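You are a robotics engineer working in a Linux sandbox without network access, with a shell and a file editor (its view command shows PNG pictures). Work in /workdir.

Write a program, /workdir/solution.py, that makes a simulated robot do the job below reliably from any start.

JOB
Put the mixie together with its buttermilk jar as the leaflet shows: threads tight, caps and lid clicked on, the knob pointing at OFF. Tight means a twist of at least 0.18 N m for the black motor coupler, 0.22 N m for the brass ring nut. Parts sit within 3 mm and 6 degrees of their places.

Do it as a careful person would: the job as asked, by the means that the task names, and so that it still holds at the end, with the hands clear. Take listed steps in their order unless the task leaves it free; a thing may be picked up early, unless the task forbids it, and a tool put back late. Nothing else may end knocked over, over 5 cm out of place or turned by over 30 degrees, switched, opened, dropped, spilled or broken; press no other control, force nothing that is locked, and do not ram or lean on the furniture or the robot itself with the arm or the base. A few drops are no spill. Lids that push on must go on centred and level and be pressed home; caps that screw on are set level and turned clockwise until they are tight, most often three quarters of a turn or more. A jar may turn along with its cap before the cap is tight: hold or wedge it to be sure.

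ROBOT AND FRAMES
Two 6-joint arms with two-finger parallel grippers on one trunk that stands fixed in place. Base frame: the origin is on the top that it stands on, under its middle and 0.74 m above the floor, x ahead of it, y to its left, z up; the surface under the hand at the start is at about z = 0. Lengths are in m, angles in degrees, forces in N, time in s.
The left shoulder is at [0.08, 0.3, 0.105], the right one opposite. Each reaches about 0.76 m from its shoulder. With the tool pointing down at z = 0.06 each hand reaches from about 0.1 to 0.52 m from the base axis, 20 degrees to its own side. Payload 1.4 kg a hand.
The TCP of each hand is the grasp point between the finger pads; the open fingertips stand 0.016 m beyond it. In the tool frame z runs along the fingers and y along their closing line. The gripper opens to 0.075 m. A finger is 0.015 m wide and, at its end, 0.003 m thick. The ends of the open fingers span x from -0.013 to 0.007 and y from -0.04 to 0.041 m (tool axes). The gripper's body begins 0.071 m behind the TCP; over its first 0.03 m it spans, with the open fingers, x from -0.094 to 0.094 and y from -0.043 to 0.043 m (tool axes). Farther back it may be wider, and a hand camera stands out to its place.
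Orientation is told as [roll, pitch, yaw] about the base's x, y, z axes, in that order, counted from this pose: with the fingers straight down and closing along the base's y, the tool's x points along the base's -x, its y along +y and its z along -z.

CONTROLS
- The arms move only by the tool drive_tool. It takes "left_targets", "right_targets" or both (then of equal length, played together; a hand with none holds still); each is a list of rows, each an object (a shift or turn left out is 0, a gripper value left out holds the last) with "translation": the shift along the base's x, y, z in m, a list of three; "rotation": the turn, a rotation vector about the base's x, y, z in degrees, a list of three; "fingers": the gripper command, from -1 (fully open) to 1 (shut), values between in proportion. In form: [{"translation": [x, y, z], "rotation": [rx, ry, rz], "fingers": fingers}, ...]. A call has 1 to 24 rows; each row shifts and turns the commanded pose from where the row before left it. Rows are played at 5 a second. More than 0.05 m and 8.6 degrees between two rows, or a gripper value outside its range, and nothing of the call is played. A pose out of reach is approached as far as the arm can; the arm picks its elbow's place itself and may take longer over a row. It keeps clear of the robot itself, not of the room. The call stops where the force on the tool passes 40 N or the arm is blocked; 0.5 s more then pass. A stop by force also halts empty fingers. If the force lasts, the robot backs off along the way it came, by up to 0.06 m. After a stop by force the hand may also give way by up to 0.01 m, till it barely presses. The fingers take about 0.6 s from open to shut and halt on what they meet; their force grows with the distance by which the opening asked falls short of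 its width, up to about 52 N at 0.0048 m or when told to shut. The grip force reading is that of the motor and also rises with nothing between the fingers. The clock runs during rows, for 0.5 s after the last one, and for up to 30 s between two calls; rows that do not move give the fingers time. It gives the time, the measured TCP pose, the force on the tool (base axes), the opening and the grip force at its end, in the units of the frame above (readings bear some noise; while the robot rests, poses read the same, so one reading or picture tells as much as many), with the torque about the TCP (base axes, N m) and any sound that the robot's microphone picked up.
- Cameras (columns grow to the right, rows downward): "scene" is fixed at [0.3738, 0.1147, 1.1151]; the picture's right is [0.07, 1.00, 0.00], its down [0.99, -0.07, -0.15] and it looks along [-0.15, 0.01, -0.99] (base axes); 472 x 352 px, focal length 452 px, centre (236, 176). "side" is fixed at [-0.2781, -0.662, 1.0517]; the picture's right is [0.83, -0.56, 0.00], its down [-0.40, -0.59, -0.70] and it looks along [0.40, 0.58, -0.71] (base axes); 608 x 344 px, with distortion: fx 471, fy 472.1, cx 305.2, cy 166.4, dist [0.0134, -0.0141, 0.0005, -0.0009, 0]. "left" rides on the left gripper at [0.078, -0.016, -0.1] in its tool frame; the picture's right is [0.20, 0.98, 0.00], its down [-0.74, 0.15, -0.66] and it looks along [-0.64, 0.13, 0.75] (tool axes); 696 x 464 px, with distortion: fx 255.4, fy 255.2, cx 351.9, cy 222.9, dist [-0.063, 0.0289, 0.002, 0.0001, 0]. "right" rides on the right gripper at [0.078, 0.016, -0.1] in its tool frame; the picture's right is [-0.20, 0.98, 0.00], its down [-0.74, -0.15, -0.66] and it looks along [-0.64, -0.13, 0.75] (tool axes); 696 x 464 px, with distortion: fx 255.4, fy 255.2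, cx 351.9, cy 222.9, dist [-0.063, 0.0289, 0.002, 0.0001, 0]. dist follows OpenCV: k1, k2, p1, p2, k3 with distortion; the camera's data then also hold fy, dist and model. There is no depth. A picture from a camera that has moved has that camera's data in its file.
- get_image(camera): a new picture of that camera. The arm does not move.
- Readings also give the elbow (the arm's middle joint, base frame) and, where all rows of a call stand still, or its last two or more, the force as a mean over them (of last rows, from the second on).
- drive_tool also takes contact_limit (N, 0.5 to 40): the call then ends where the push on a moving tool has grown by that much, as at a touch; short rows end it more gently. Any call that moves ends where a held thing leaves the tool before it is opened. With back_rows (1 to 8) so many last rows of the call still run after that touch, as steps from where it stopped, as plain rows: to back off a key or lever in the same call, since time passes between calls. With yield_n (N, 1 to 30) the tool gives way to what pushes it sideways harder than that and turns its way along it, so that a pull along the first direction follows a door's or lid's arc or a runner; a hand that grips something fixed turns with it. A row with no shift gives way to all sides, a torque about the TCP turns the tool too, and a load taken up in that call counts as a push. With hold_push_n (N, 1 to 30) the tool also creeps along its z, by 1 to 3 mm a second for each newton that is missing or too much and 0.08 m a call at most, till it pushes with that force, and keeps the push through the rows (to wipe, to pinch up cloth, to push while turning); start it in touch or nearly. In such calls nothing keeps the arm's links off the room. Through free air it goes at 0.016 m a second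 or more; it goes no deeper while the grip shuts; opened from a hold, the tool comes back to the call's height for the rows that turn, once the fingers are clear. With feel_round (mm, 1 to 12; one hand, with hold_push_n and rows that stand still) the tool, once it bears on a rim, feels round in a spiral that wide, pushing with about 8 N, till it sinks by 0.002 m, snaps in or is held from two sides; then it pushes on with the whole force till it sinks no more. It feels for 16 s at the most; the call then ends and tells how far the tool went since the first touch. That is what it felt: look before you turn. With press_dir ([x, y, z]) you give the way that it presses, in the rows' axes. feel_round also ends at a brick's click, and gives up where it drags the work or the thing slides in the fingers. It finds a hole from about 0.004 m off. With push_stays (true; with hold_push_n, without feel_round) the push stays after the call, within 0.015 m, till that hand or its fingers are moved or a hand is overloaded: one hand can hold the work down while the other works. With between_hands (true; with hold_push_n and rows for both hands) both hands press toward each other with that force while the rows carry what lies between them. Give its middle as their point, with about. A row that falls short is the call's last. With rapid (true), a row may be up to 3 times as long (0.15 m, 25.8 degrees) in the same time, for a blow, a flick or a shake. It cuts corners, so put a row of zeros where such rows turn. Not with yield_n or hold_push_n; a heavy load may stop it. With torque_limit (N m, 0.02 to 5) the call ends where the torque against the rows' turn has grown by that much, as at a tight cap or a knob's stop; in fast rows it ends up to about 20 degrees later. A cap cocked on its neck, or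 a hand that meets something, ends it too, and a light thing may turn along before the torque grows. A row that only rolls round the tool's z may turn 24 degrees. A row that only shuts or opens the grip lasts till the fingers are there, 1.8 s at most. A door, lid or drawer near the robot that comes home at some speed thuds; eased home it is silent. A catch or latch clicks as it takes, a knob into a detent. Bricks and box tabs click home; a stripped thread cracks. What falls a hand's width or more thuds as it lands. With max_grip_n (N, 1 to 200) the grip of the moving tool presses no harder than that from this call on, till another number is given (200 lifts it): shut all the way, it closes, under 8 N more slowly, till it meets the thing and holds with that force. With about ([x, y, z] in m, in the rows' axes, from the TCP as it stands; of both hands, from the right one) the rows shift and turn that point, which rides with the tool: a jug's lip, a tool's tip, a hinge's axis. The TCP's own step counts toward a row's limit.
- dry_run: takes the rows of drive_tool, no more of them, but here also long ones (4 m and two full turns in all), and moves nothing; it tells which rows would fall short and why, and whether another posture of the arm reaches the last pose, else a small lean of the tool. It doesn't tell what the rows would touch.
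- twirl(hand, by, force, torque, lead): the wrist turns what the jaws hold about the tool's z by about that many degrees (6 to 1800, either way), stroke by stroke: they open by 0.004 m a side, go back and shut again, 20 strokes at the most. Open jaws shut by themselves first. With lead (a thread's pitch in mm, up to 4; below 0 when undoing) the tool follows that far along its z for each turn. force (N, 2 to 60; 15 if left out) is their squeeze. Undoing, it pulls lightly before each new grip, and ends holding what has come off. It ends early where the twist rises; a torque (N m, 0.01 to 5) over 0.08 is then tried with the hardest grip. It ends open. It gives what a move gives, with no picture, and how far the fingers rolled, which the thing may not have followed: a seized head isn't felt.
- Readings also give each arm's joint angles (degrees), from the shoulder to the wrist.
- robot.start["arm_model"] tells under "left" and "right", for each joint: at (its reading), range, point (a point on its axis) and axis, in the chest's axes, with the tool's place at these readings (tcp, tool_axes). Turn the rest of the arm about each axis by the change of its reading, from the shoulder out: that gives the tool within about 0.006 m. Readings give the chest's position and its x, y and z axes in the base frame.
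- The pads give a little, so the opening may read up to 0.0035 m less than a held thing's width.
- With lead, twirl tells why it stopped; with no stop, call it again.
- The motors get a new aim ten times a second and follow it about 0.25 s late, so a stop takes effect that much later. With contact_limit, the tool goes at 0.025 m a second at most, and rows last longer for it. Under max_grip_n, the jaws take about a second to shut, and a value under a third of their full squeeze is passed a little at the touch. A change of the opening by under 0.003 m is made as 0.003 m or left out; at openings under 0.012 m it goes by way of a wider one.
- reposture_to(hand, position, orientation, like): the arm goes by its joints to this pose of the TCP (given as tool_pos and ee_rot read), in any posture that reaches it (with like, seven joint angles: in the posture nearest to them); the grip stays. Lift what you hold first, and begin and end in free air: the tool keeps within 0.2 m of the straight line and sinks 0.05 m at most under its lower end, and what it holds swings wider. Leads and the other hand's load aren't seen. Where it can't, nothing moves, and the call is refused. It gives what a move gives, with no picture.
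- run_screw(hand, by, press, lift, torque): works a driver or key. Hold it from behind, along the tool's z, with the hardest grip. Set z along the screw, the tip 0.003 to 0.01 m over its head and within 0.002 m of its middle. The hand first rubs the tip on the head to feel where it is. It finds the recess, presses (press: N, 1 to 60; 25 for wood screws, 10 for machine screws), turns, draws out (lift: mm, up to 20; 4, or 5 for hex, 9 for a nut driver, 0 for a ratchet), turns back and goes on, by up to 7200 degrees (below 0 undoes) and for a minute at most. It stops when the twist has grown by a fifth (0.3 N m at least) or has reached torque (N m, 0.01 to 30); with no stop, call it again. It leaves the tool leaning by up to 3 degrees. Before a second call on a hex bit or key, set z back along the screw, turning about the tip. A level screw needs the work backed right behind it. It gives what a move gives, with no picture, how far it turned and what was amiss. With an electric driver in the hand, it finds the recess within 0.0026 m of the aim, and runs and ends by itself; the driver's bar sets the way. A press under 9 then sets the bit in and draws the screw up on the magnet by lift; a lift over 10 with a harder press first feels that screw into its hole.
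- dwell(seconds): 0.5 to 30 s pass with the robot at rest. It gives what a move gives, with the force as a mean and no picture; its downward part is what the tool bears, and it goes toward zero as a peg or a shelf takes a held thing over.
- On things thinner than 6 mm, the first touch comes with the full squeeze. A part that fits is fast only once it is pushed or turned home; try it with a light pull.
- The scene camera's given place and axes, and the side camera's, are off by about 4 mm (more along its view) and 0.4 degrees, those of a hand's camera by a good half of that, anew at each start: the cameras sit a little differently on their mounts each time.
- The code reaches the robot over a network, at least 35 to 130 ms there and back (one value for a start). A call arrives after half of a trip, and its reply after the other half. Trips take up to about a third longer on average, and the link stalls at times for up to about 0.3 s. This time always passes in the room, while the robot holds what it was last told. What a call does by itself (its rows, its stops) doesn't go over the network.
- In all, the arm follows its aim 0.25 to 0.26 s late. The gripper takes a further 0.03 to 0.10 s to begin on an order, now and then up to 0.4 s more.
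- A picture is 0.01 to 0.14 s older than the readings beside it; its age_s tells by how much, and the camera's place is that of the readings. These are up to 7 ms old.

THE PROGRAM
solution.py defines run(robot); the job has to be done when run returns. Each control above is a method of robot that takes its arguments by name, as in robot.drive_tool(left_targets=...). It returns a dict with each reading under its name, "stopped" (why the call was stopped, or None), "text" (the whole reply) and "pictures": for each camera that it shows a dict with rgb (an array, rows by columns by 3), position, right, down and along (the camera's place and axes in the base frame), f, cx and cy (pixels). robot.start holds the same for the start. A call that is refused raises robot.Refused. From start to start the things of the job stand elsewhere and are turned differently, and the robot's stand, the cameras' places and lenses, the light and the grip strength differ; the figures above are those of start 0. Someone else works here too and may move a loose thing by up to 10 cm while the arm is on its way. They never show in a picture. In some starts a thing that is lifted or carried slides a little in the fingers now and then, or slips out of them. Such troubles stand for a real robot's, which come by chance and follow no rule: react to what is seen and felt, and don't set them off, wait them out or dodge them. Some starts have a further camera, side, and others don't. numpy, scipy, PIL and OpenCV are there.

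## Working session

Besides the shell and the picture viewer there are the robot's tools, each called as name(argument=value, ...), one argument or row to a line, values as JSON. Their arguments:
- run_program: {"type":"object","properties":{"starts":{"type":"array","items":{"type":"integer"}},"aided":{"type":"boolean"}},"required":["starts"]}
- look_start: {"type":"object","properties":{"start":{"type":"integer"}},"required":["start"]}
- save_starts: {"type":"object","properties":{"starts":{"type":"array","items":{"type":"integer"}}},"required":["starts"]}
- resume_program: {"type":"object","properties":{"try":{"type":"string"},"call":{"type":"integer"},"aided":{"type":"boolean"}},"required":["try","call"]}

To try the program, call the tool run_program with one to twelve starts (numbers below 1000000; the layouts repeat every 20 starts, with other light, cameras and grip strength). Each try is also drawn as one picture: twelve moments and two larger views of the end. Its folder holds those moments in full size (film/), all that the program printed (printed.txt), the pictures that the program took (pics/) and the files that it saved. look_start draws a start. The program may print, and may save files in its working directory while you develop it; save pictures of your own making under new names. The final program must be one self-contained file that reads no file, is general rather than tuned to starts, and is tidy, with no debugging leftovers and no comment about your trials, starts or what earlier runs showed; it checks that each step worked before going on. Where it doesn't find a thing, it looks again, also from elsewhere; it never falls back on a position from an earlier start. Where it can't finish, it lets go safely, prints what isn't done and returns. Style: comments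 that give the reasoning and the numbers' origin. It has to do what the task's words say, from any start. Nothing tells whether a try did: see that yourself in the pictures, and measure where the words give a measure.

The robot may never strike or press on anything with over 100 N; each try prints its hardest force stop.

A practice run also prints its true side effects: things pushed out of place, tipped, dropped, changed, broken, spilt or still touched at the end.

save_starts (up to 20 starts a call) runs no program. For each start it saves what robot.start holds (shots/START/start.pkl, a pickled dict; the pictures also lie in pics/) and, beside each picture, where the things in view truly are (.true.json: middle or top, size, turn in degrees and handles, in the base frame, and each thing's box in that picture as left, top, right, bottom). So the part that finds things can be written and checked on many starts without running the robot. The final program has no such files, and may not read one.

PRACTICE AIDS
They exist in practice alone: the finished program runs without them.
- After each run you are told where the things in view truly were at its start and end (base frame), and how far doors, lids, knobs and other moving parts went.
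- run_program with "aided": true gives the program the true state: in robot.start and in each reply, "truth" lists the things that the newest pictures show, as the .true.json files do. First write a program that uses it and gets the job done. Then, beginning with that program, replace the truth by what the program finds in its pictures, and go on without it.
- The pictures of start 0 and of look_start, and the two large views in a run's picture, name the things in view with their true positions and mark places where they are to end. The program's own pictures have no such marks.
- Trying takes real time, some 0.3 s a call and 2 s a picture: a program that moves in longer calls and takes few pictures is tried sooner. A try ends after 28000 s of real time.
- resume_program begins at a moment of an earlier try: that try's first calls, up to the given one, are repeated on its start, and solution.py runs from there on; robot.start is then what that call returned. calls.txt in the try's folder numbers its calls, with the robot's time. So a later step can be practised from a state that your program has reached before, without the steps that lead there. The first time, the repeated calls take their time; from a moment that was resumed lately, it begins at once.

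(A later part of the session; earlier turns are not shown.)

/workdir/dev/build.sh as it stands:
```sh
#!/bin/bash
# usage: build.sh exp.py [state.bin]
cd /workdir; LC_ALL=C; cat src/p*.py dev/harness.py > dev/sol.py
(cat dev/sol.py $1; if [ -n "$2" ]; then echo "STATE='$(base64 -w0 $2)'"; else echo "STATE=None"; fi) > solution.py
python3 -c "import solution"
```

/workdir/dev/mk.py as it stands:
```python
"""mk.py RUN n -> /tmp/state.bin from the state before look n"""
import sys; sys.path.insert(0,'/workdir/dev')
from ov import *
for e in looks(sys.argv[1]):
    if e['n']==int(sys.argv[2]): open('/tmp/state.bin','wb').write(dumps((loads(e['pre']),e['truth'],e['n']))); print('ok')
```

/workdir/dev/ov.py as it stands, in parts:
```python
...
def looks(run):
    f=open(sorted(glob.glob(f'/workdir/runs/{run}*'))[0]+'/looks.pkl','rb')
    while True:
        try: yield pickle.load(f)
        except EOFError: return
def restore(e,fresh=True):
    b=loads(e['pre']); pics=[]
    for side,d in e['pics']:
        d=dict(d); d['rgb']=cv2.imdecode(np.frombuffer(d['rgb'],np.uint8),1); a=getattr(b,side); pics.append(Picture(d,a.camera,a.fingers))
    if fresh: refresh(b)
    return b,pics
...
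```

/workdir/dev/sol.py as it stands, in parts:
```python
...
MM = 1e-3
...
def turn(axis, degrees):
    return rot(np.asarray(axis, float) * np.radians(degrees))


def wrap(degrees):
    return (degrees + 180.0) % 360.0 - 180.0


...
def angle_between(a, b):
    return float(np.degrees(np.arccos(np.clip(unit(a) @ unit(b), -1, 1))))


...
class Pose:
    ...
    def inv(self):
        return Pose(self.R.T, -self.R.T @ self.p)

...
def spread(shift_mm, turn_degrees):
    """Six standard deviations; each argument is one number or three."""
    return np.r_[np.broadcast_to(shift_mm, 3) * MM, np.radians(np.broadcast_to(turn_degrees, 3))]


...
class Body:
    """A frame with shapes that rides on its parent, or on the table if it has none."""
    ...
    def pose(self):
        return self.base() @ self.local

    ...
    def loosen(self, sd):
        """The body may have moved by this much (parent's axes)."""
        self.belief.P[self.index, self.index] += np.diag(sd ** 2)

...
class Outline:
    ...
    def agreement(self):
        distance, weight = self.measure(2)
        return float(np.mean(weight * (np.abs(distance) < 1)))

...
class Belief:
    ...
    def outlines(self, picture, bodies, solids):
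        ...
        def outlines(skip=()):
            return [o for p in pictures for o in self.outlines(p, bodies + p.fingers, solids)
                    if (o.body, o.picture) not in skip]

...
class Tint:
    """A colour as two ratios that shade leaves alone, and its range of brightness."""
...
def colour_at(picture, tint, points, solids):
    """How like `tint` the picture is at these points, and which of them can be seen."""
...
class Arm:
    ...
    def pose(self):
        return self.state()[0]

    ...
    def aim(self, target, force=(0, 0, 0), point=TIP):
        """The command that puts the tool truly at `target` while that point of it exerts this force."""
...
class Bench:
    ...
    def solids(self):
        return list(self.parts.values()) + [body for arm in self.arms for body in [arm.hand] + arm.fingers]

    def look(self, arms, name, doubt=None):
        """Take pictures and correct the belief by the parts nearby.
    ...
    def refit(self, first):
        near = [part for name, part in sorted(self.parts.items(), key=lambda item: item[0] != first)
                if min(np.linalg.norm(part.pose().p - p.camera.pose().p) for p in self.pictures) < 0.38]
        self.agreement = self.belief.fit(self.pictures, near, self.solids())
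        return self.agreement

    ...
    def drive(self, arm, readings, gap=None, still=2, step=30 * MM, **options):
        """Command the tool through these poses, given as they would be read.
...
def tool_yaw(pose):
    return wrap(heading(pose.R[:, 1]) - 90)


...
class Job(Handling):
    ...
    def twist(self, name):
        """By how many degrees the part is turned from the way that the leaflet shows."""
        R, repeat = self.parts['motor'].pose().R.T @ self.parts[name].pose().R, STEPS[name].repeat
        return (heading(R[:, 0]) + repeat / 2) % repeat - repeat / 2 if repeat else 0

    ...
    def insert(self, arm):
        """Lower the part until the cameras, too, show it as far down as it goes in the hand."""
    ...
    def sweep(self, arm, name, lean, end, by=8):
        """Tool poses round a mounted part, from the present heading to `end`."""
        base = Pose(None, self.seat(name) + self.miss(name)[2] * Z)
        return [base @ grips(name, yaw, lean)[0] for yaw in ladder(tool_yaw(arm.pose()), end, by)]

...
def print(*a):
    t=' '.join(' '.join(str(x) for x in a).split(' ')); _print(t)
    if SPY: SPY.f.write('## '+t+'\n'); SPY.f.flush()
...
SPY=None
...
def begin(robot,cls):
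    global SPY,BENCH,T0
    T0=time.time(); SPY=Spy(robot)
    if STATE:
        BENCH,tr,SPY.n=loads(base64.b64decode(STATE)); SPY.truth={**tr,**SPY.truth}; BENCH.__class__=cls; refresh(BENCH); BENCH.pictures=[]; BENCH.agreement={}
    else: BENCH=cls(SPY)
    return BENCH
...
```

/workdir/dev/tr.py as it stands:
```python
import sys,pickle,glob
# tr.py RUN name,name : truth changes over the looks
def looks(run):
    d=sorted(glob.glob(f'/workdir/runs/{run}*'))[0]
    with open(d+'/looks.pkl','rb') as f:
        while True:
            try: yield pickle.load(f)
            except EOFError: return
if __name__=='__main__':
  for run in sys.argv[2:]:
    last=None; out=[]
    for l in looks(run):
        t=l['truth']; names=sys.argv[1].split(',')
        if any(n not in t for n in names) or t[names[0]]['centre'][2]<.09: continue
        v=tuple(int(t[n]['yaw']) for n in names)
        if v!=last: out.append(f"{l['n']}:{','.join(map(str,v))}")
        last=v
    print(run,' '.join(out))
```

```bash
cd /workdir && cat > dev/sk.py <<'E'
import sys; sys.path.insert(0,'/workdir/dev')
from ov import *
import re
sol.dbg=lambda *a:None
for run in sys.argv[1:]:
    log=open(sorted(glob.glob(f'runs/{run}*'))[0]+'/calls.log').read()
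    ns=[int(re.findall(r'#  look (\d+)',log[:m.start()])[-1]) for m in re.finditer('TURN',log)]
    for e in looks(run):
        if e['n'] not in ns: continue
        b,pics=restore(e); b.pictures=pics; part=b.parts['jar']; t0=time.time()
        whole=part.shapes; part.shapes=whole[:1]; part.loosen(spread(.5,[1,1,0])); b.refit('jar'); part.shapes=whole
        true=wrap(e['truth']['jar']['yaw']-e['truth']['motor']['yaw']-b.twist('jar'))
        A=np.arange(-180,180,.75); S=[];C=[]
        h=Body(b.belief,'h',whole[1:],part,Pose(),spread(0,0)); part.shapes=whole[:1]
        pts=np.array([(x,y,48.7) for x in(-3,0,3) for y in(-64,-70,-76,-82)]+[(x,-93,z) for x in(-3,0,3) for z in (14,21,28,35)])*MM
        for a in A:
            h.local=Pose(turn(Z,a)); s=c=0
            for p in pics:
                like,seen=colour_at(p,Tint(-.02,-.02,0,80),h.pose()(pts)[None],b.solids()); l=like.sum()/max(seen.sum(),1)
                for o in b.belief.outlines(p,[h],b.solids()+[h]): s+=(o.agreement()-.25)*len(o.uv); c+=(o.agreement()*l-.15)*len(o.uv)
            S.append(s);C.append(c)
        near=np.abs(wrap(A-true))<10
        print(run,e['n'],'true',round(true),*[f'| at {A[near][np.argmax(np.array(X)[near])]} {np.array(X)[near].max():.0f} false {np.array(X)[~near].max():.0f}' for X in (S,C)],round(b.agreement.get('jar',0),2),round(time.time()-t0),flush=True)
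E
export OMP_NUM_THREADS=1 OPENBLAS_NUM_THREADS=1; python3 dev/sk.py 027_start106 027_start105 027_start108 027_start110 > /tmp/a.txt 2>&1 & python3 dev/sk.py 027_start113 027_start112 027_start114 027_start117 027_start109 027_start102 027_start103 027_start111 > /tmp/b.txt 2>&1; wait; cat /tmp/a.txt /tmp/b.txt
```

```text
Traceback (most recent call last):
  File "/workdir/dev/sk.py", line 23, in <module>
    print(run,e['n'],'true',round(true),*[f'| at {A[near][np.argmax(np.array(X)[near])]} {np.array(X)[near].max():.0f} false {np.array(X)[~near].max():.0f}' for X in (S,C)],round(b.agreement.get('jar',0),2),round(time.time()-t0),flush=True)
    ~~~~~^^^^^^^^^^^^^^^^^^^^^^^^^^^^^^^^^^^^^^^^^^^^^^^^^^^^^^^^^^^^^^^^^^^^^^^^^^^^^^^^^^^^^^^^^^^^^^^^^^^^^^^^^^^^^^^^^^^^^^^^^^^^^^^^^^^^^^^^^^^^^^^^^^^^^^^^^^^^^^^^^^^^^^^^^^^^^^^^^^^^^^^^^^^^^^^^^^^^^^^^^^^^^^^^^^^^^^^^^^^^^^^^^^^^^^^
TypeError: print() got an unexpected keyword argument 'flush'
Traceback (most recent call last):
  File "/workdir/dev/sk.py", line 23, in <module>
    print(run,e['n'],'true',round(true),*[f'| at {A[near][np.argmax(np.array(X)[near])]} {np.array(X)[near].max():.0f} false {np.array(X)[~near].max():.0f}' for X in (S,C)],round(b.agreement.get('jar',0),2),round(time.time()-t0),flush=True)
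    ~~~~~^^^^^^^^^^^^^^^^^^^^^^^^^^^^^^^^^^^^^^^^^^^^^^^^^^^^^^^^^^^^^^^^^^^^^^^^^^^^^^^^^^^^^^^^^^^^^^^^^^^^^^^^^^^^^^^^^^^^^^^^^^^^^^^^^^^^^^^^^^^^^^^^^^^^^^^^^^^^^^^^^^^^^^^^^^^^^^^^^^^^^^^^^^^^^^^^^^^^^^^^^^^^^^^^^^^^^^^^^^^^^^^^^^^^^^^
TypeError: print() got an unexpected keyword argument 'flush'
```

```bash
cd /workdir && dev/at 027_start105 'held thing left' 12 3 210; echo; dev/at 027_start108 'held thing left' 8 2 210; grep -c stroke runs/027_start*/calls.log | tr '\n' ' ' | sed 's/runs.027_start//g; s/.calls.log//g'; grep -B1 'not home' runs/027_*/calls.log | grep HOME | cut -c15-100
```

```text
look 529 jar:0.47 foot:0.70 moto:0.70 spin:0.27 fing:0.66 nut:0.17 spac:0.87 | nut [285.4 4.2 157] tilt[0.3 -0.1] yaw 19.8 rel [-0.6 -0.5 156.9] TRUE [300 4 152] top 163 tilt 0 yaw 1.0
530 r n4 [0 0 0] [0 0 0] {'max_grip_n': 25} [1.0] -> [295.5 7.6 181.7] [-2.2 -18.1 106.4] F[-0.5 0.0 0.8] T[0.07 -0.13 0.01] g41.8/21.1
TURN 0.0 [-36.6 -31.1 0]
look 530 jar:0.52 foot:0.60 moto:0.71 spin:0.28 fing:0.51 spac:0.87 nut:0.24 | jar [285.7 5.6 149.8] tilt[0.2 0.1] yaw -8.6 rel [-0.5 0.9 149.7] TRUE [299.3 5 148] top 216 tilt 0 yaw -9.0
531 r n3 [-0.3 -0.1 0.3] [-0 0 -0.3] [-0.3] -> [295.6 7.5 181.3] [-2.2 -18.1 106.2] F[0.3 0.4 -0.2] T[-0.03 0.03 0.01] g49.0/0.1
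532 r n16 [-4 7.8 0] [4 5.1 -111] -> [292.1 14.6 181.6] [3.9 -17.8 -7.0] F[0.6 0.9 0.0] T[0.02 0.01 0.03] g49.0/0.0
settle [0 0.5 0.1] [-0.1 -0.3 0.4]
look 534 jar:0.65 knob:0.94 foot:0.60 spac:0.89 moto:0.77 spin:0.35 fing:0.70 nut:0.78 | nut [285.6 4.6 152.5] tilt[0.7 0.2] yaw 19.9 rel [-0.4 -0 152.4] TRUE [300 5 152] top 163 tilt 0 yaw 1.0
535 r n4 [0 0 0] [0 0 0] {'max_grip_n': 25} [1.0] -> [291.4 15.6 181.1] [4.0 -17.8 -7.2] F[0.3 -0.2 0.8] T[-0.08 0.01 -0.08] g42.5/22.3
536 r n17 [3.9 -7.6 -4.7] [-4.2 -5.2 111.8] {'max_grip_n': 48} -> [290.2 12.2 186.3] [4.4 -19.4 6.2] F[-5.5 -6.6 -3.7] T[-0.05 -0.08 0.04] g10.4/0.1 stopped in row 3 (right hand): the held thing left the tool; 
## nut: the right arm was stopped: stopped in row 3 (right hand): the held thing left the tool; the commanded pose is now the measured one
537 l n5 [-2.5 0.5 0.2] [0.3 0.5 0] -> [229.1 101.9 226.4] [-18.6 18.0 46.8] F[-0.7 0.7 -0.9] T[-0.01 -0.03 -0.02] g74.9/0.0
538 r n5 [-0.1 -0.1 0.5] [-0.2 -0 0] [0.63] -> [290.5 12.4 186.8] [4.3 -19.5 6.4] F[-0.5 -0.3 1.1] T[-0.06 0.05 0.0] g13.7/0.1

473 r n12 [4.6 -3.3 1.1] [-0.1 0.4 79.8] {'max_grip_n': 48} -> [320.4 -6.6 179.1] [0.1 -15.5 87.8] F[-3.6 -3.8 -0.5] T[0.06 -0.02 0.0] g42.0/38.8
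474 r n3 [-0.1 1.3 -1.9] [0 0.1 -0.6] [-0.3] -> [320.2 -6.8 179.1] [0.1 -15.5 87.8] F[1.1 -0.2 0.3] T[0.03 0.03 0.04] g49.0/0.1
475 r n12 [-3.8 2.2 1.9] [0 -1.1 -79.3] -> [316.8 -5.2 181.5] [-0.2 -15.9 8.7] F[-1.1 -2.0 -1.3] T[0.04 -0.01 -0.02] g49.0/0.1
settle [-0.5 0.6 -0.7] [-0.4 -0.1 -0.1]
look 477 nut:0.88 jar:0.70 knob:0.89 foot:0.60 spac:0.92 moto:0.78 whip:0.75 spin:0.76 fing:0.75 | nut [324.8 0.6 157.8] tilt[-0.1 -0.4] yaw 51.6 rel [-0.8 -0.2 158] TRUE [315 0 158] top 169 tilt 0 yaw 28.0
478 r n4 [0 0 0] [0 0 0] {'max_grip_n': 25} [1.0] -> [316.9 -4.4 181.5] [-0.4 -15.9 8.5] F[1.1 1.4 1.4] T[0.04 0.05 0.08] g42.3/26.2
479 r n13 [3.5 -3 -1.7] [-0.3 1.3 79.9] {'max_grip_n': 48} -> [330.4 21.8 188.3] [-0.7 -23.1 75.4] F[0.1 0.2 -0.5] T[0.05 -0.07 0.02] g0.0/41.7 stopped in row 10 (right hand): the held thing left the tool; the 
## nut: the right arm was stopped: stopped in row 10 (right hand): the held thing left the tool; the commanded pose is now the measured one
480 l n5 [-0.9 4.5 -0.7] [0.5 1.1 0.5] -> [275.1 106.5 221.3] [-18.2 21.7 48.9] F[-2.3 0.0 -0.6] T[0.01 -0.02 0.02] g74.7/0.0
102:27 103:27 105:31 106:40 108:59 109:27 110:27 111:27 112:27 113:35 114:27 117:27 103/calls.log-#  HOME? jar [-0.7 0.5 0.6] 0.4 4.5
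105/calls.log-#  HOME? foot [-0.1 0.4 14.3] 0.6 -0.1
105/calls.log-#  HOME? jar [ 0.9 -1.1 -0.7] 0.4 5.7
106/calls.log-#  HOME? jar [-1.2 0.2 -0.4] 0.3 4.7
109/calls.log-#  HOME? jar [-0.5 0.4 0.3] 0.4 4.9
117/calls.log-#  HOME? jar [-0.6 0.6 0.9] 0.9 4.5
```

```bash
cd /workdir && sed -i 's/,flush=True//' dev/sk.py; export OMP_NUM_THREADS=1 OPENBLAS_NUM_THREADS=1; python3 dev/sk.py 027_start106 027_start105 027_start108 027_start110 > /tmp/a.txt 2>&1 & python3 dev/sk.py 027_start113 027_start112 027_start114 027_start117 027_start109 027_start102 027_start103 027_start111 > /tmp/b.txt 2>&1; wait; cat /tmp/a.txt /tmp/b.txt | cut -c10-120
```

```text
106 551 true -65 | at -65.25 21 false 3 | at -65.25 29 false 4 0.7 8
106 640 true -103 | at -103.5 22 false 3 | at -103.5 33 false 3 0.74 8
106 713 true -138 | at -138.0 23 false 3 | at -138.0 27 false 3 0.73 8
106 779 true -168 | at -168.0 5 false 5 | at -168.0 4 false 3 0.76 8
105 529 true -1 | at -2.25 8 false 6 | at -2.25 13 false 4 0.67 8
105 568 true -1 | at -1.5 38 false 1 | at -1.5 39 false 0 0.72 8
105 660 true 0 | at 0.0 42 false 5 | at 0.0 45 false 5 0.73 8
108 466 true 0 | at 0.0 11 false 14 | at 0.0 13 false 9 0.63 8
108 724 true -1 | at -1.5 29 false 10 | at -1.5 27 false 0 0.72 8
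108 836 true -2 | at -2.25 8 false 6 | at -2.25 9 false 3 0.69 8
110 525 true 0 | at 0.0 63 false 3 | at 0.0 62 false 1 0.72 9
113 539 true -7 | at -6.75 65 false 3 | at -6.75 70 false 0 0.7 8
113 623 true -1 | at -0.75 57 false 3 | at -0.75 61 false 0 0.68 8
112 530 true -1 | at 0.0 37 false 0 | at 0.0 46 false 1 0.72 8
114 542 true -1 | at 0.0 45 false 2 | at 0.0 53 false 2 0.63 8
117 535 true -1 | at -1.5 49 false 5 | at -1.5 58 false 3 0.66 8
109 519 true 2 | at 2.25 37 false 1 | at 2.25 45 false 5 0.72 8
102 505 true -1 | at -0.75 37 false 4 | at -0.75 47 false 2 0.71 8
103 512 true 0 | at 0.0 36 false 2 | at -0.75 40 false 3 0.71 8
111 508 true -1 | at -0.75 44 false 6 | at -0.75 50 false 2 0.72 8
```

```bash
cd /workdir && for s in 108 105; do awk '/CHECKPOINT nut down/{f=1} /CHECKPOINT spacer/{f=0} f' runs/027_start$s/calls.log | awk '/^[0-9]+ t/{n=$1} /look/&&!/relook/{match($0,/nut:[0-9.]+/); a=substr($0,RSTART+4,4); match($0,/rel \[[^]]*\]/); r=substr($0,RSTART+4,RLENGTH-4); match($0,/TRUE \[[^]]*\]/); t=substr($0,RSTART+RLENGTH-6,4)} /tighten/{k++} /^##|stroke|grip /{print n,a,r,t,$0,"k" k; k=0}' | sed -E 's/ +/ /g; s/# //; s/stroke //' | cut -c1-80 | head -30; echo; done; python3 dev/ov.py 027_start105 529,534 nut 70 1
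```

```text
445 0 [1.8 0.1 1. ] False k
453 0.69 [ 0.1 -0.3 158.3] 158 69 [0.3 0.6 0. ] True k0
479 0.88 [ -0.8 -0.2 158. ] 158 #nut: the right arm was stopped: stopped in row 
482 0.88 [ -0.8 -0.2 158. ] 158 grip nut left -49 16 k0
501 0.63 [ -0.4 -0.1 158.1] 158 0 [-0.7 -0.6 1.1] False k0
507 0.76 [ -1.3 1.2 158.1] 158 0 [-0.3 -0.6 1.6] False k0
513 0.82 [ -1.2 1.2 158.3] 158 1 [-1.4 0.8 0.6] False k0
519 0.70 [ -1.2 1.2 158.1] 157 0 [-1.1 -0.4 0.7] False k0
525 0.75 [ -1.3 1.6 157.8] 157 1 [-0.9 0.2 0.7] False k0
531 0.76 [ -1.3 1.6 157.6] 157 1 [0.1 1.5 0.8] False k0
537 0.71 [ -1.2 1.5 157.4] 157 0 [-0.7 0.3 0.4] False k0
543 0.64 [ -1.2 1.4 157.1] 157 0 [-0.4 -1.6 1.2] False k0
551 0.53 [ -1.1 1.4 157. ] 157 1 [-1. 0.8 0.9] False k0
557 look [ -1.1 1.3 157. ] 156 0 [ 0.7 -0.3 1. ] False k0
563 look [ -1. 1.4 157. ] 156 1 [-1.1 -0.1 0.5] False k0
569 0.38 [ -1. 1.5 156. ] 156 1 [-0.9 0.5 0.5] False k0
575 look [ -1. 1.7 156.1] 156 1 [-0.8 1.1 1.1] False k0
581 look [ -1.1 1.5 156.1] 156 1 [-1.7 1.2 1. ] False k0
589 look [ -1. 1.5 156.1] 156 1 [-0.1 1.9 0.9] False k0
595 look [ -1. 1.7 156.1] 155 1 [-0.4 -0.3 0.6] False k0
601 look [ -0.9 1.8 156.1] 155 1 [-0.4 0.9 1.2] False k0
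607 look [ -0.9 1.8 156. ] 155 1 [-0.9 0. 0.5] False k0
613 look [ -1. 1.7 156. ] 155 1 [-0.7 0.8 0.6] False k0
619 look [ -1. 1.6 156. ] 155 1 [-1. 0.4 1.4] False k0
625 look [ -0.9 1.5 156. ] 155 1 [-1.4 0.9 0.6] False k0
631 look [ -0.9 1.4 156.1] 154 1 [ 0.4 -0.1 0.6] False k0
637 look [ -0.7 1. 156.1] 154 1 [-0.2 -1.5 1. ] False k0
643 look [ -0.5 0.8 156.1] 154 1 [0.2 1.1 1.1] False k0
649 look [ -0.6 0.7 156.1] 154 1 [ 0.8 -0.1 0.9] False k0
655 look [ -0.7 0.8 156.1] 154 1 [-0.6 -0.7 1.1] False k0

461 1 [-1.7 -0.1 0.7] False k
468 0.33 [ -0.5 -1. 158.1] 158 0 [1.8 0.8 0.8] False k0
474 0.13 [ -0.3 -1. 158. ] 157 1 [-1.5 1.1 1.2] False k0
480 0.21 [ -0.3 -0.7 158. ] 157 1 [-1.3 0.7 0.8] False k0
486 0.21 [ -0.2 -0.6 158. ] 156 1 [1.6 0.3 0.9] False k0
492 0.33 [ -0.2 -0.4 156.8] 155 1 [ 1.2 -0.9 1. ] False k0
498 0.14 [ -0.3 -0.1 156.9] 155 1 [-1.8 0.4 1.1] False k0
504 look [ -0.3 -0.1 156.9] 154 0 [2.7 0.2 1.2] False k0
510 look [ -0.3 -0.2 156.9] 153 1 [ 2.3 -1.2 0.6] False k0
516 look [ -0.3 -0.3 156.9] 153 1 [ 1.5 -0.3 0.8] False k0
522 look [ -0.5 -0.3 156.9] 152 51 [-0.1 1.3 0.3] True k0
536 0.78 [ -0.4 -0. 152.4] 152 #nut: the right arm was stopped: stopped in row 3
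539 0.78 [ -0.4 -0. 152.4] 152 grip nut left -53 16 k0
557 0.42 [ -0.2 0.1 152.9] 152 51 [ 0. 0.1 -1.6] True k0
582 look [ -0.1 -0.1 152.5] 153 #nut: the jar has left its place k6
585 look [ -0.1 -0.1 152.5] 153 grip jar left -23 17 k0
600 0.85 [ 0.9 -1.5 148.5] 148. #nut: the jar is not home k0
604 0.85 [ 0.9 -1.5 148.5] 148. grip jar left -83 17 k0
622 0.86 [ 0.2 -2.2 148.9] 148. grip nut left -98 16 k0
639 0.29 [ -0.3 -0.5 153.4] 153 1 [0. 1.4 1.2] False k0
646 0.86 [ -0.3 -0.6 153.2] 153 0 [-1.4 -0.3 1.2] False k0
652 0.86 [ -0.1 -0.4 153. ] 152 4 [ 0.4 -0.3 0.2] True k0
662 0.81 [ 0.3 -1.4 148.9] 148. 109 [ 1. 0.2 -1.8] True k3

529 {'jar': 0.47, 'foot': 0.7, 'motor': 0.7, 'spindle': 0.27, 'finger': 0.66, 'nut': 0.17, 'spacer': 0.87} nut [285.4   4.2 157. ] tilt[ 0.3 -0.1] yaw 19.8 rel [ -0.6  -0.5 156.9]
534 {'jar': 0.65, 'knob': 0.94, 'foot': 0.6, 'spacer': 0.89, 'motor': 0.77, 'spindle': 0.35, 'finger': 0.7, 'nut': 0.78} nut [285.6   4.6 152.5] tilt[0.7 0.2] yaw 19.9 rel [ -0.4  -0.  152.4]
```

View /workdir/pics/o.png

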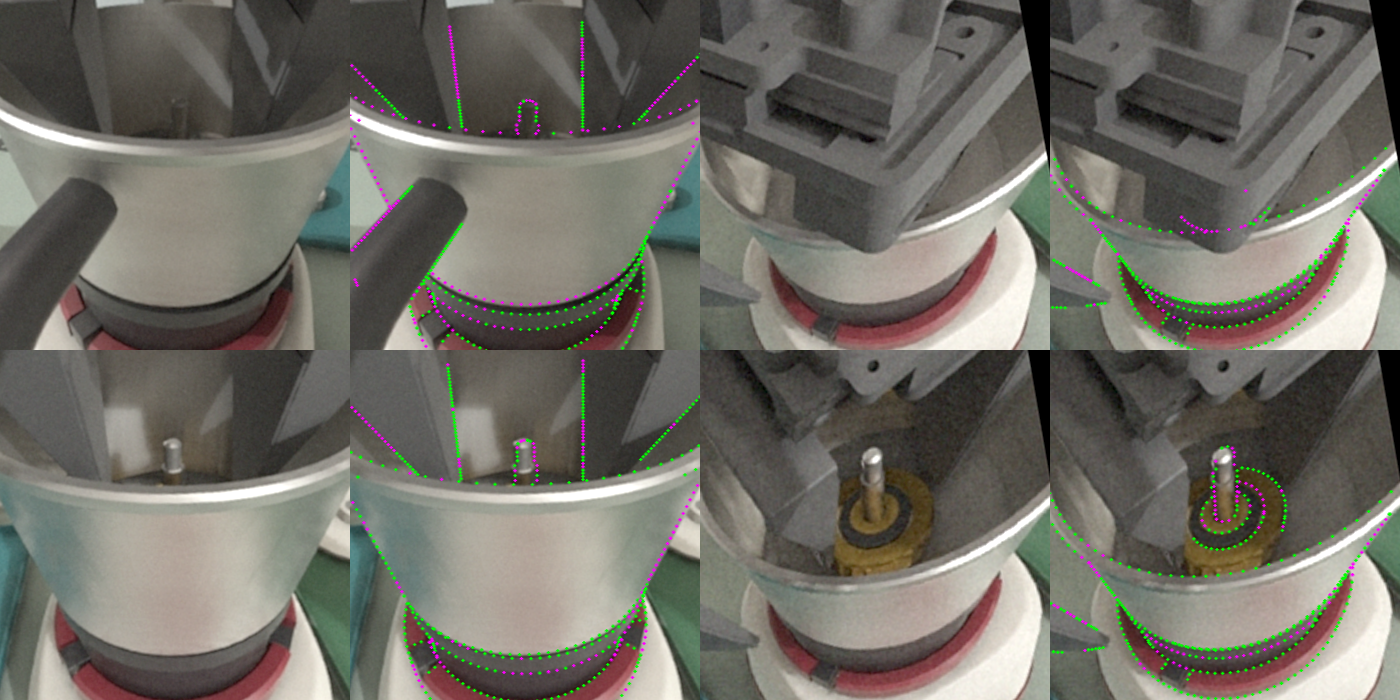

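```bash
cd /workdir && dev/at 027_start108 'CHECKPOINT nut down' 9 32 175; python3 - <<'E'
import sys; sys.path.insert(0,'/workdir/dev')
from tr import *
for l in looks('027_start108'):
    if 430<l['n']<500: print(l['n'],*[(l['truth'][n]['centre'],l['truth'][n]['foot_top_z'],l['truth'][n]['yaw'],l['truth'][n]['tilt']) for n in ('nut','jar')])
E
```

```text
440 r n5 [-0.4 0.4 -8.1] [-0 0.1 -0] -> [318.6 -6.3 184.4] [0.0 -15.4 48.4] F[1.4 1.3 0.6] T[-0.06 0.02 0.01] g42.8/26.0
lower [0.1 -0.1 8.6] 0 1
441 r n5 [-0.2 0.3 -7] [-0 0 -0] -> [318.1 -6.1 181.3] [0.0 -15.8 48.4] F[1.5 1.4 2.2] T[-0.07 0.07 0.0] g42.8/25.7
lower [-0.1 0 5.6] 0 2
442 r n4 [-0.4 -0.5 1.2] [-0.4 0.4 -0] -> [317.8 -5.8 181.3] [0.0 -15.5 48.5] F[-1.5 -1.3 -1.8] T[0.07 -0.02 0.0] g42.8/25.6
look 444 nut:0.80 jar:0.69 foot:0.57 spac:0.87 moto:0.77 lid:0.72 spin:0.77 fing:0.75 | nut [325.7 0.4 158.2] tilt[0.4 -0.3] yaw 51.5 rel [-0.1 -0.3 158.4] TRUE [317 0 158] to
CHECKPOINT nut down 444 t 760.9 real 1154
445 r n5 [-3.1 1.1 -6.2] [-1.5 -0.3 -39.7] {'torque_limit': 0.25} -> [316.8 -3.9 180.7] [-0.3 -15.8 9.0] F[-3.8 -6.7 -4.8] T[0.18 0.01 0.1] g42.6/25.5
stroke 0 [1.8 0.1 1] False
446 r n3 [1.7 1.4 8] [1.7 -1 0.2] [-0.3] -> [316.8 -3.2 181.4] [0.0 -15.9 9.0] F[1.1 0.7 0.6] T[0.0 0.03 0.06] g48.8/0.0
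447 r n12 [4.1 -3.8 -0] [-0.8 -0.8 79.6] -> [321.8 -9.1 184.1] [-0.4 -16.5 87.8] F[0.8 1.2 0.7] T[0.01 -0.01 -0.07] g48.8/0.1
settle [-1.2 0.8 -3.5] [-1.1 0.4 0.8]
448 r n6 [-1.7 2 -2.9] [-1 0.3 0.9] -> [318.5 -5.9 183] [-0.1 -15.5 89.3] F[-0.1 0.0 1.0] T[0.02 0.01 -0.02] g48.8/0.0
settle [1.5 -1.1 -2.3] [-0.2 0.1 -0.6]
449 r n6 [1.9 -1.9 -1.8] [-0.1 0 -0.6] -> [319.6 -6.7 181] [0.0 -15.1 88.9] F[-0.2 0.1 -0.1] T[-0.01 0.02 0.04] g48.8/0.0
settle [0.7 -0.5 -0.4] [0.2 -0 -0.2]
look 451 nut:0.69 jar:0.62 foot:0.48 moto:0.74 spin:0.39 fing:0.74 spac:0.90 | nut [326 0.3 158.1] tilt[0.4 -0.3] yaw 50.9 rel [0.1 -0.3 158.3] TRUE [317 0 158] top 169 tilt 0
452 r n4 [0 0 0] [0 0 0] {'max_grip_n': 25} [1.0] -> [319.8 -6.7 181] [0.0 -15.2 89.0] F[0.0 0.7 0.2] T[0.0 -0.01 -0.02] g43.0/26.3
453 r n11 [-4.5 1.4 -8.1] [-2.7 -1.5 -80.1] {'torque_limit': 0.25} -> [318.5 -5.8 181] [-0.2 -15.9 77.7] F[-1.9 -1.7 0.1] T[0.03 0.06 0.0] g43.0/26.2 stopped in row 3 (right h
stroke 69 [0.3 0.6 0] True
454 r n1 [0.7 -3.2 -7.7] [-1.5 0.9 -2] {'max_grip_n': 48} -> [319.4 -7 180.4] [-0.2 -15.7 75.8] F[-1.8 -2.6 0.7] T[0.06 0.09 0.08] g42.8/42.7
tighten [0.6 0.9 0.8] 0.2
455 r n1 [-0.3 0.2 -0] [-0 -0.1 -1.9] {'max_grip_n': 48} -> [319.9 -7.5 180.2] [-0.1 -15.6 74.1] F[-6.3 -6.7 0.3] T[0.28 -0.3 0.14] g42.8/42.2
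tighten [2.8 -3 1.4] 0.5
456 r n1 [-0.4 0.1 0.5] [0 -0.1 -1.9] {'max_grip_n': 48} -> [319.4 -7.1 180.5] [-0.1 -15.4 72.8] F[0.1 -0.4 0.6] T[0.05 -0.09 0.16] g42.8/41.9
tighten [0.5 -0.9 1.6] 1.1
457 r n1 [-0.3 0.2 -0] [-0 -0.1 -1.9] {'max_grip_n': 48} -> [318.3 -6.1 180.2] [-0.3 -15.4 70.8] F[-5.2 -7.3 -0.2] T[0.4 -0.15 0.28] g42.8/42.1
tighten [4 -1.5 2.8] 1.0
458 r n1 [0.5 -0.5 -0] [-0 -0.1 -2.1] {'max_grip_n': 48} -> [319.6 -7 180.6] [-0.2 -15.4 69.1] F[-0.9 -1.6 2.0] T[0.06 -0.16 0.19] g42.8/42.0
tighten [0.6 -1.6 1.9] 1.4
459 r n1 [-0.3 0.2 -0] [-0 -0.1 -1.9] {'max_grip_n': 48} -> [319.6 -7 180.8] [-0.2 -15.4 67.4] F[6.7 5.5 8.2] T[-0.01 0.1 0.13] g42.8/42.2
tighten [-0.1 1 1.3] 1.7
460 r n1 [-0.3 0.2 -0] [-0 -0.1 -1.9] {'max_grip_n': 48} -> [319.3 -6.9 180.6] [-0.3 -15.3 65.6] F[2.3 0.6 3.4] T[0.09 -0.06 0.26] g42.8/41.8
tighten [0.9 -0.6 2.6] 1.8
461 r n1 [-0.3 0.2 -0] [-0 -0.1 -1.9] {'max_grip_n': 48} -> [318.6 -6.2 180.8] [-0.4 -15.3 64.0] F[4.8 4.8 6.8] T[0.03 -0.09 0.36] g42.8/42.4
tighten [0.3 -0.9 3.6] 2.0
462 r n1 [-0.1 0 -0] [-0 -0.1 -2] {'max_grip_n': 48} -> [319.5 -6.9 180.3] [-0.5 -15.3 62.0] F[-4.0 -6.1 0.2] T[0.33 -0.24 0.49] g42.8/42.8
431 ([0.317, -0.001, 0.245], [0.235, 0.255], -35.0, 11) ([0.316, -0.022, 0.182], [0.148, 0.216], -88.0, 0)
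434 ([0.317, 0.001, 0.179], [0.173, 0.185], -34.0, 1) ([0.316, -0.022, 0.182], [0.148, 0.216], -88.0, 0)
439 ([0.317, 0.0, 0.175], [0.169, 0.18], -34.0, 0) ([0.316, -0.022, 0.182], [0.148, 0.216], -88.0, 0)
444 ([0.317, 0.0, 0.163], [0.158, 0.169], -34.0, 0) ([0.316, -0.022, 0.182], [0.148, 0.216], -88.0, 0)
451 ([0.317, 0.0, 0.163], [0.158, 0.169], -56.0, 0) ([0.317, -0.022, 0.182], [0.148, 0.216], -89.0, 0)
466 ([0.316, -0.001, 0.163], [0.158, 0.169], -83.0, 0) ([0.316, -0.022, 0.182], [0.148, 0.216], -89.0, 0)
467 ([0.317, 0.0, 0.163], [0.158, 0.169], -83.0, 0) ([0.317, -0.022, 0.182], [0.148, 0.216], -89.0, 0)
471 ([0.316, 0.0, 0.163], [0.158, 0.169], -91.0, 0) ([0.315, -0.022, 0.182], [0.148, 0.216], -89.0, 0)
477 ([0.315, 0.0, 0.163], [0.158, 0.169], -62.0, 0) ([0.316, -0.021, 0.182], [0.148, 0.216], -88.0, 0)
487 ([0.316, 0.0, 0.163], [0.158, 0.169], -76.0, 0) ([0.316, -0.021, 0.182], [0.148, 0.216], -90.0, 0)
489 ([0.316, 0.0, 0.163], [0.158, 0.169], -76.0, 0) ([0.316, -0.021, 0.182], [0.148, 0.216], -90.0, 0)
491 ([0.316, 0.0, 0.163], [0.158, 0.169], -76.0, 0) ([0.316, -0.021, 0.182], [0.148, 0.216], -90.0, 0)
```

```bash
cd /workdir && cat > dev/e11.py <<'E'
def main(robot):
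    b=begin(robot,Job); arm=b.right
    b.look([arm,b.left],'nut')
    lean=angle_between(arm.pose().R[:,2],-Z); print('lean',lean,np.degrees(arm.limits).T)
    def rep(k):
        r=SPY.get_image(camera='left'); cv2.imwrite(f'v{k}.png',r['pictures']['left']['rgb'][...,::-1]); SPY.get_image(camera='right'); t=SPY.truth
        print(round(tool_yaw(arm.pose())),np.degrees(arm.q),arm.force,arm.torque*10,round(arm.gap*1e3,1),arm.pose().inv()(b.parts['nut'].pose()(7*MM*Z))*1e3,*[(t[n]['yaw']) for n in('nut','jar','foot')])
    for k,p in enumerate(b.sweep(arm,'nut',lean,40,6)):
        b.drive(arm,[arm.aim(p,-2*Z)],max_grip_n=48 if k>1 else 25); rep(k)
        if arm.torque[2]>.8 or arm.gap<.03: break
E
python3 dev/mk.py 027_start108 451; dev/build.sh dev/e11.py /tmp/state.bin
```

```text
ok
```

resume_program(
  try="027_start108",
  call=452,
  aided=true,
)

```text
start 108: the program ran to its end; ended at 788 s after 29 calls; force stops 0; side effects: mx ring is still touched; picture: runs/028_start108/film.png
truly, at the start (base frame, m): mixie motor middle [0.287, 0.0, 0.059], turned -89.0 degrees; grey drip shield middle [0.226, -0.17, 0.008], turned -87.0 degrees; jar spindle middle [0.235, -0.329, 0.042], turned -87.0 degrees; black jar foot middle [0.212, 0.348, 0.037], turned -81.0 degrees; red seal middle [0.221, 0.172, 0.015], turned -81.0 degrees; steel mixie jar middle [0.383, 0.342, 0.038], turned -81.0 degrees; orange spacer middle [0.31, 0.185, 0.016], turned -81.0 degrees; wavy whipper middle [0.321, -0.26, 0.01], turned -87.0 degrees; black motor coupler middle [0.23, -0.25, 0.014], turned -87.0 degrees; brass ring nut middle [0.316, -0.17, 0.01], turned -87.0 degrees; blue spindle cap middle [0.326, -0.35, 0.013], turned -87.0 degrees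; white jar lid middle [0.428, -0.204, 0.018], turned -87.0 degrees; red lid stopper middle [0.441, -0.353, 0.015], turned -87.0 degrees; speed knob middle [0.404, 0.2, 0.013], turned -81.0 degrees; dark green tray middle [0.346, -0.268, 0.007], turned -87.0 degrees; teal tray middle [0.315, 0.287, 0.011], turned -81.0 degrees
truly, at the end (base frame, m): mixie motor middle [0.287, 0.0, 0.059], turned -89.0 degrees; jar spindle middle [0.316, 0.0, 0.157], turned 2.0 degrees; black jar foot middle [0.315, -0.002, 0.133], turned 150.0 degrees; red seal middle [0.316, -0.001, 0.146], turned -93.0 degrees; steel mixie jar middle [0.316, -0.022, 0.182], turned -89.0 degrees; orange spacer middle [0.31, 0.186, 0.016], turned -81.0 degrees; wavy whipper middle [0.321, -0.26, 0.01], turned -87.0 degrees; black motor coupler middle [0.317, 0.0, 0.117], turned -53.0 degrees; brass ring nut middle [0.316, 0.0, 0.163], turned -104.0 degrees; blue spindle cap middle [0.326, -0.35, 0.013], turned -87.0 degrees; white jar lid middle [0.428, -0.204, 0.018], turned -87.0 degrees; red lid stopper middle [0.441, -0.353, 0.015], turned -87.0 degrees; speed knob middle [0.404, 0.2, 0.013], turned -81.0 degrees; teal tray middle [0.315, 0.287, 0.011], turned -81.0 degrees; dark green tray middle [0.346, -0.268, 0.007], turned -87.0 degrees; mixie leaflet middle [0.638, 0.01, 0.133], turned -90.0 degrees
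lean 15.748773942843613 [[-146.5  -86.5   24.   -86.5    3.5 -116.5]
 [ 171.5  116.5  173.5   86.5  176.5  116.5]]
84 [ 48.4  25.7  59.2  82.3  81.1 -35.1] [1.7 0.7 5. ] [-0.8  2.3  0.5] 43.0 [ 1.7  0.  14.1] -61.0 -89.0 151.0
80 [ 48.4  25.5  59.5  81.6  82.  -30.6] [ 1.5 -0.1  3.4] [ 0.  -0.4  1.5] 43.0 [ 1.8  0.1 14.2] -65.0 -89.0 151.0
75 [ 48.5  25.1  60.2  80.6  83.5 -25.3] [-0.1  0.   1.6] [ 0.7 -0.4  1.7] 42.8 [ 1.5  0.5 14.2] -70.0 -89.0 150.0
69 [ 48.6  25.   60.3  80.2  84.8 -19.9] [1.4 0.4 3.1] [ 0.4 -2.3  2.5] 42.8 [ 1.5  0.6 14.2] -76.0 -89.0 150.0
64 [ 48.8  24.7  60.8  79.5  86.4 -15.1] [ 0.9 -1.1  2.9] [ 1.1 -0.9  3.4] 42.8 [ 1.4  0.5 14.1] -80.0 -89.0 150.0
59 [ 48.9  24.7  60.8  79.3  88.  -10.3] [0.4 0.2 2.1] [ 1.8 -1.9  3.7] 42.8 [ 1.2  0.9 14.3] -85.0 -89.0 151.0
54 [49.3 24.3 61.3 78.8 89.8 -5.2] [-0.5 -2.5  1.9] [ 2.9 -2.9  4.8] 42.8 [ 1.2  0.1 14.6] -90.0 -89.0 151.0
46 [48.9 24.7 60.9 79.  91.3  2.4] [0.3 0.2 3. ] [-1.7 -1.1  0.9] 42.8 [ 1.2 -0.3 13.9] -98.0 -89.0 150.0
41 [49.  24.7 60.8 79.1 92.8  8. ] [-1.9 -1.3  1.2] [-0.9 -1.4  0.4] 42.8 [ 1.3 -0.2 14. ] -104.0 -89.0 150.0
real 49 cpu 1
```

```bash
cd /workdir && for r in runs/027_*; do echo -n "$(basename $r | cut -c10-) "; grep -m1 'HOME? jar' $r/calls.log | awk '{printf "%s ", $NF}'; grep -m1 'grip jar' $r/calls.log | cut -c12- | tr '\n' ' '; python3 dev/tr.py jar,motor,foot $(basename $r) | tr ' ' '\n' | tail -n +2 | awk -F'[:,]' '{printf "%d:%d ", $1, $2-$3}' | cut -c1-120; echo; done | grep .; dev/at 027_start109 'CHECKPOINT jar over' 2 22 190
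```

```text
102 1.9  left 0 20 362:2 376:3 381:2 441:0 459:-1 466:0 484:-1 496:-2 505:-2 506:-2 608:-1 660:-2 
103 4.5  left -6 19 360:5 400:2 448:1 484:1 490:1 496:0 522:-1 644:1 755:0 759:1 
105 1.9  left -23 17 393:3 407:2 420:1 424:2 466:1 472:0 478:0 490:-1 514:-2 520:-3 529:-4 543:-2 568:-4 580:-1 587:-1 598:6 602:5 620:0 624:
106 0.7  left -5 17 400:0 407:1 413:0 475:-2 518:-3 524:-65 530:-66 551:-67 552:-66 562:-63 583:260 602:257 619:258 624:257 651:260 673:225 
108 1.4  left -19 24 388:-1 395:1 451:0 466:0 477:1 487:-1 500:-1 511:-2 523:-1 535:-2 587:-3 629:-4 635:-3 641:-3 647:-4 671:-4 695:-5 713:-
109 4.9  left -1 17 369:5 410:4 455:4 480:3 510:2 519:1 520:2 528:1 656:3 
110 2.6  left -2 17 373:2 380:3 386:4 391:3 403:2 466:1 473:1 479:0 485:1 491:0 510:-1 660:0 705:1 709:0 
111 1.9  left -6 17 380:2 449:1 455:1 461:0 479:-1 508:-2 509:-1 518:-2 647:-1 694:0 771:-1 
112 1.9  left -4 17 398:2 421:1 466:0 496:-1 520:-1 530:-1 531:0 540:-1 663:0 
113 0.2  left -3 24 381:-1 388:0 395:-1 405:0 451:-1 457:-2 481:-2 487:-2 523:-3 529:-9 539:-9 550:-6 556:-6 575:2 601:1 607:0 751:2 796:1 
114 1.6  left -2 19 397:2 411:1 469:1 476:-1 496:-1 508:-2 527:-2 543:-1 552:-2 
117 4.5  left -6 17 372:5 416:2 467:0 473:0 487:-1 500:0 506:-1 519:-2 525:-4 625:-3 715:-2 781:-3 
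miss [-0.3 0.3 19.4]
CHECKPOINT jar over 383 t 659.1 real 967
384 l n5 [0.2 0.3 -8.5] [-0.1 0 0.1] -> [308.1 165.8 228.6] [-9.2 -15.1 -3.0] F[1.9 -1.0 -0.2] T[0.13 0.04 0.0] g3.3/59.7
lower [0.3 -0.4 11.7] 0 0
385 l n5 [0.1 0 -7.7] [0 -0 -0] -> [307.8 166.2 220] [-9.2 -15.2 -3.0] F[1.6 -1.5 -1.1] T[0.15 0.01 0.0] g3.3/60.2
lower [-0.1 -0.1 3.2] 0 -1
386 l n5 [0 -0 -7.7] [0 -0 -0] -> [307.1 166.7 216.7] [-9.5 -15.7 -2.9] F[1.7 -1.0 3.2] T[0.15 0.08 0.03] g3.3/59.7
lower [-0.4 -0.1 0.2] 0 3
387 l n4 [-0.6 1.8 1.7] [0.7 0.5 0] -> [307.2 167 216.7] [-9.3 -15.4 -3.0] F[-1.4 0.6 -1.7] T[0.1 -0.05 0.0] g3.3/60.0
look 389 jar:0.59 foot:0.75 spac:0.84 moto:0.78 whip:0.79 nut:0.83 spin:0.62 fing:0.73 | jar [302.5 109.9 149.2] tilt[-0.1 0.4] yaw -0.5 rel [-0.1 1 149.3] TRUE [306.9 110.3 148] top 218 til
CHECKPOINT jar down 389 t 666.1 real 979
390 l n5 [-0.4 -0.6 2.3] [-1.1 -1.1 -0.1] [0.65] -> [308.2 164.5 220.3] [-10.6 -16.3 -2.7] F[1.3 -1.3 0.7] T[0.07 0.02 0.0] g13.4/0.2
391 l n7 [0.8 -2.1 42.4] [-2.2 -2.4 -0] -> [310.2 161.1 262.3] [-13.0 -19.4 -2.2] F[-1.1 -1.0 -1.3] T[0.0 -0.01 -0.02] g13.4/0.1
look 393 jar:0.63 foot:0.74 spac:0.86 moto:0.76 spin:0.58 fing:0.74 nut:0.83 | jar [302.4 109.7 149.5] tilt[-0.2 0.3] yaw 3.1 rel [-0.4 0.9 149.5] TRUE [306.9 111.3 148] top 218 tilt 1 yaw 3
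HOME? jar [-0.5 0.4 0.3] 0.4 4.9
## jar: the jar is not home
394 l n5 [0.3 -0.1 -3.8] [0.2 0.3 0] -> [309.5 161.3 260.5] [-13.1 -19.1 -2.1] F[1.1 -0.2 2.2] T[0.04 0.02 -0.02] g13.4/0.0
395 r n5 [-0.9 0.6 -1.6] [-0.5 -0.1 0.1] -> [235.5 -10.5 198.4] [50.2 27.1 -36.3] F[1.6 -0.6 0.4] T[-0.06 0.02 -0.03] g75.0/0.0
```

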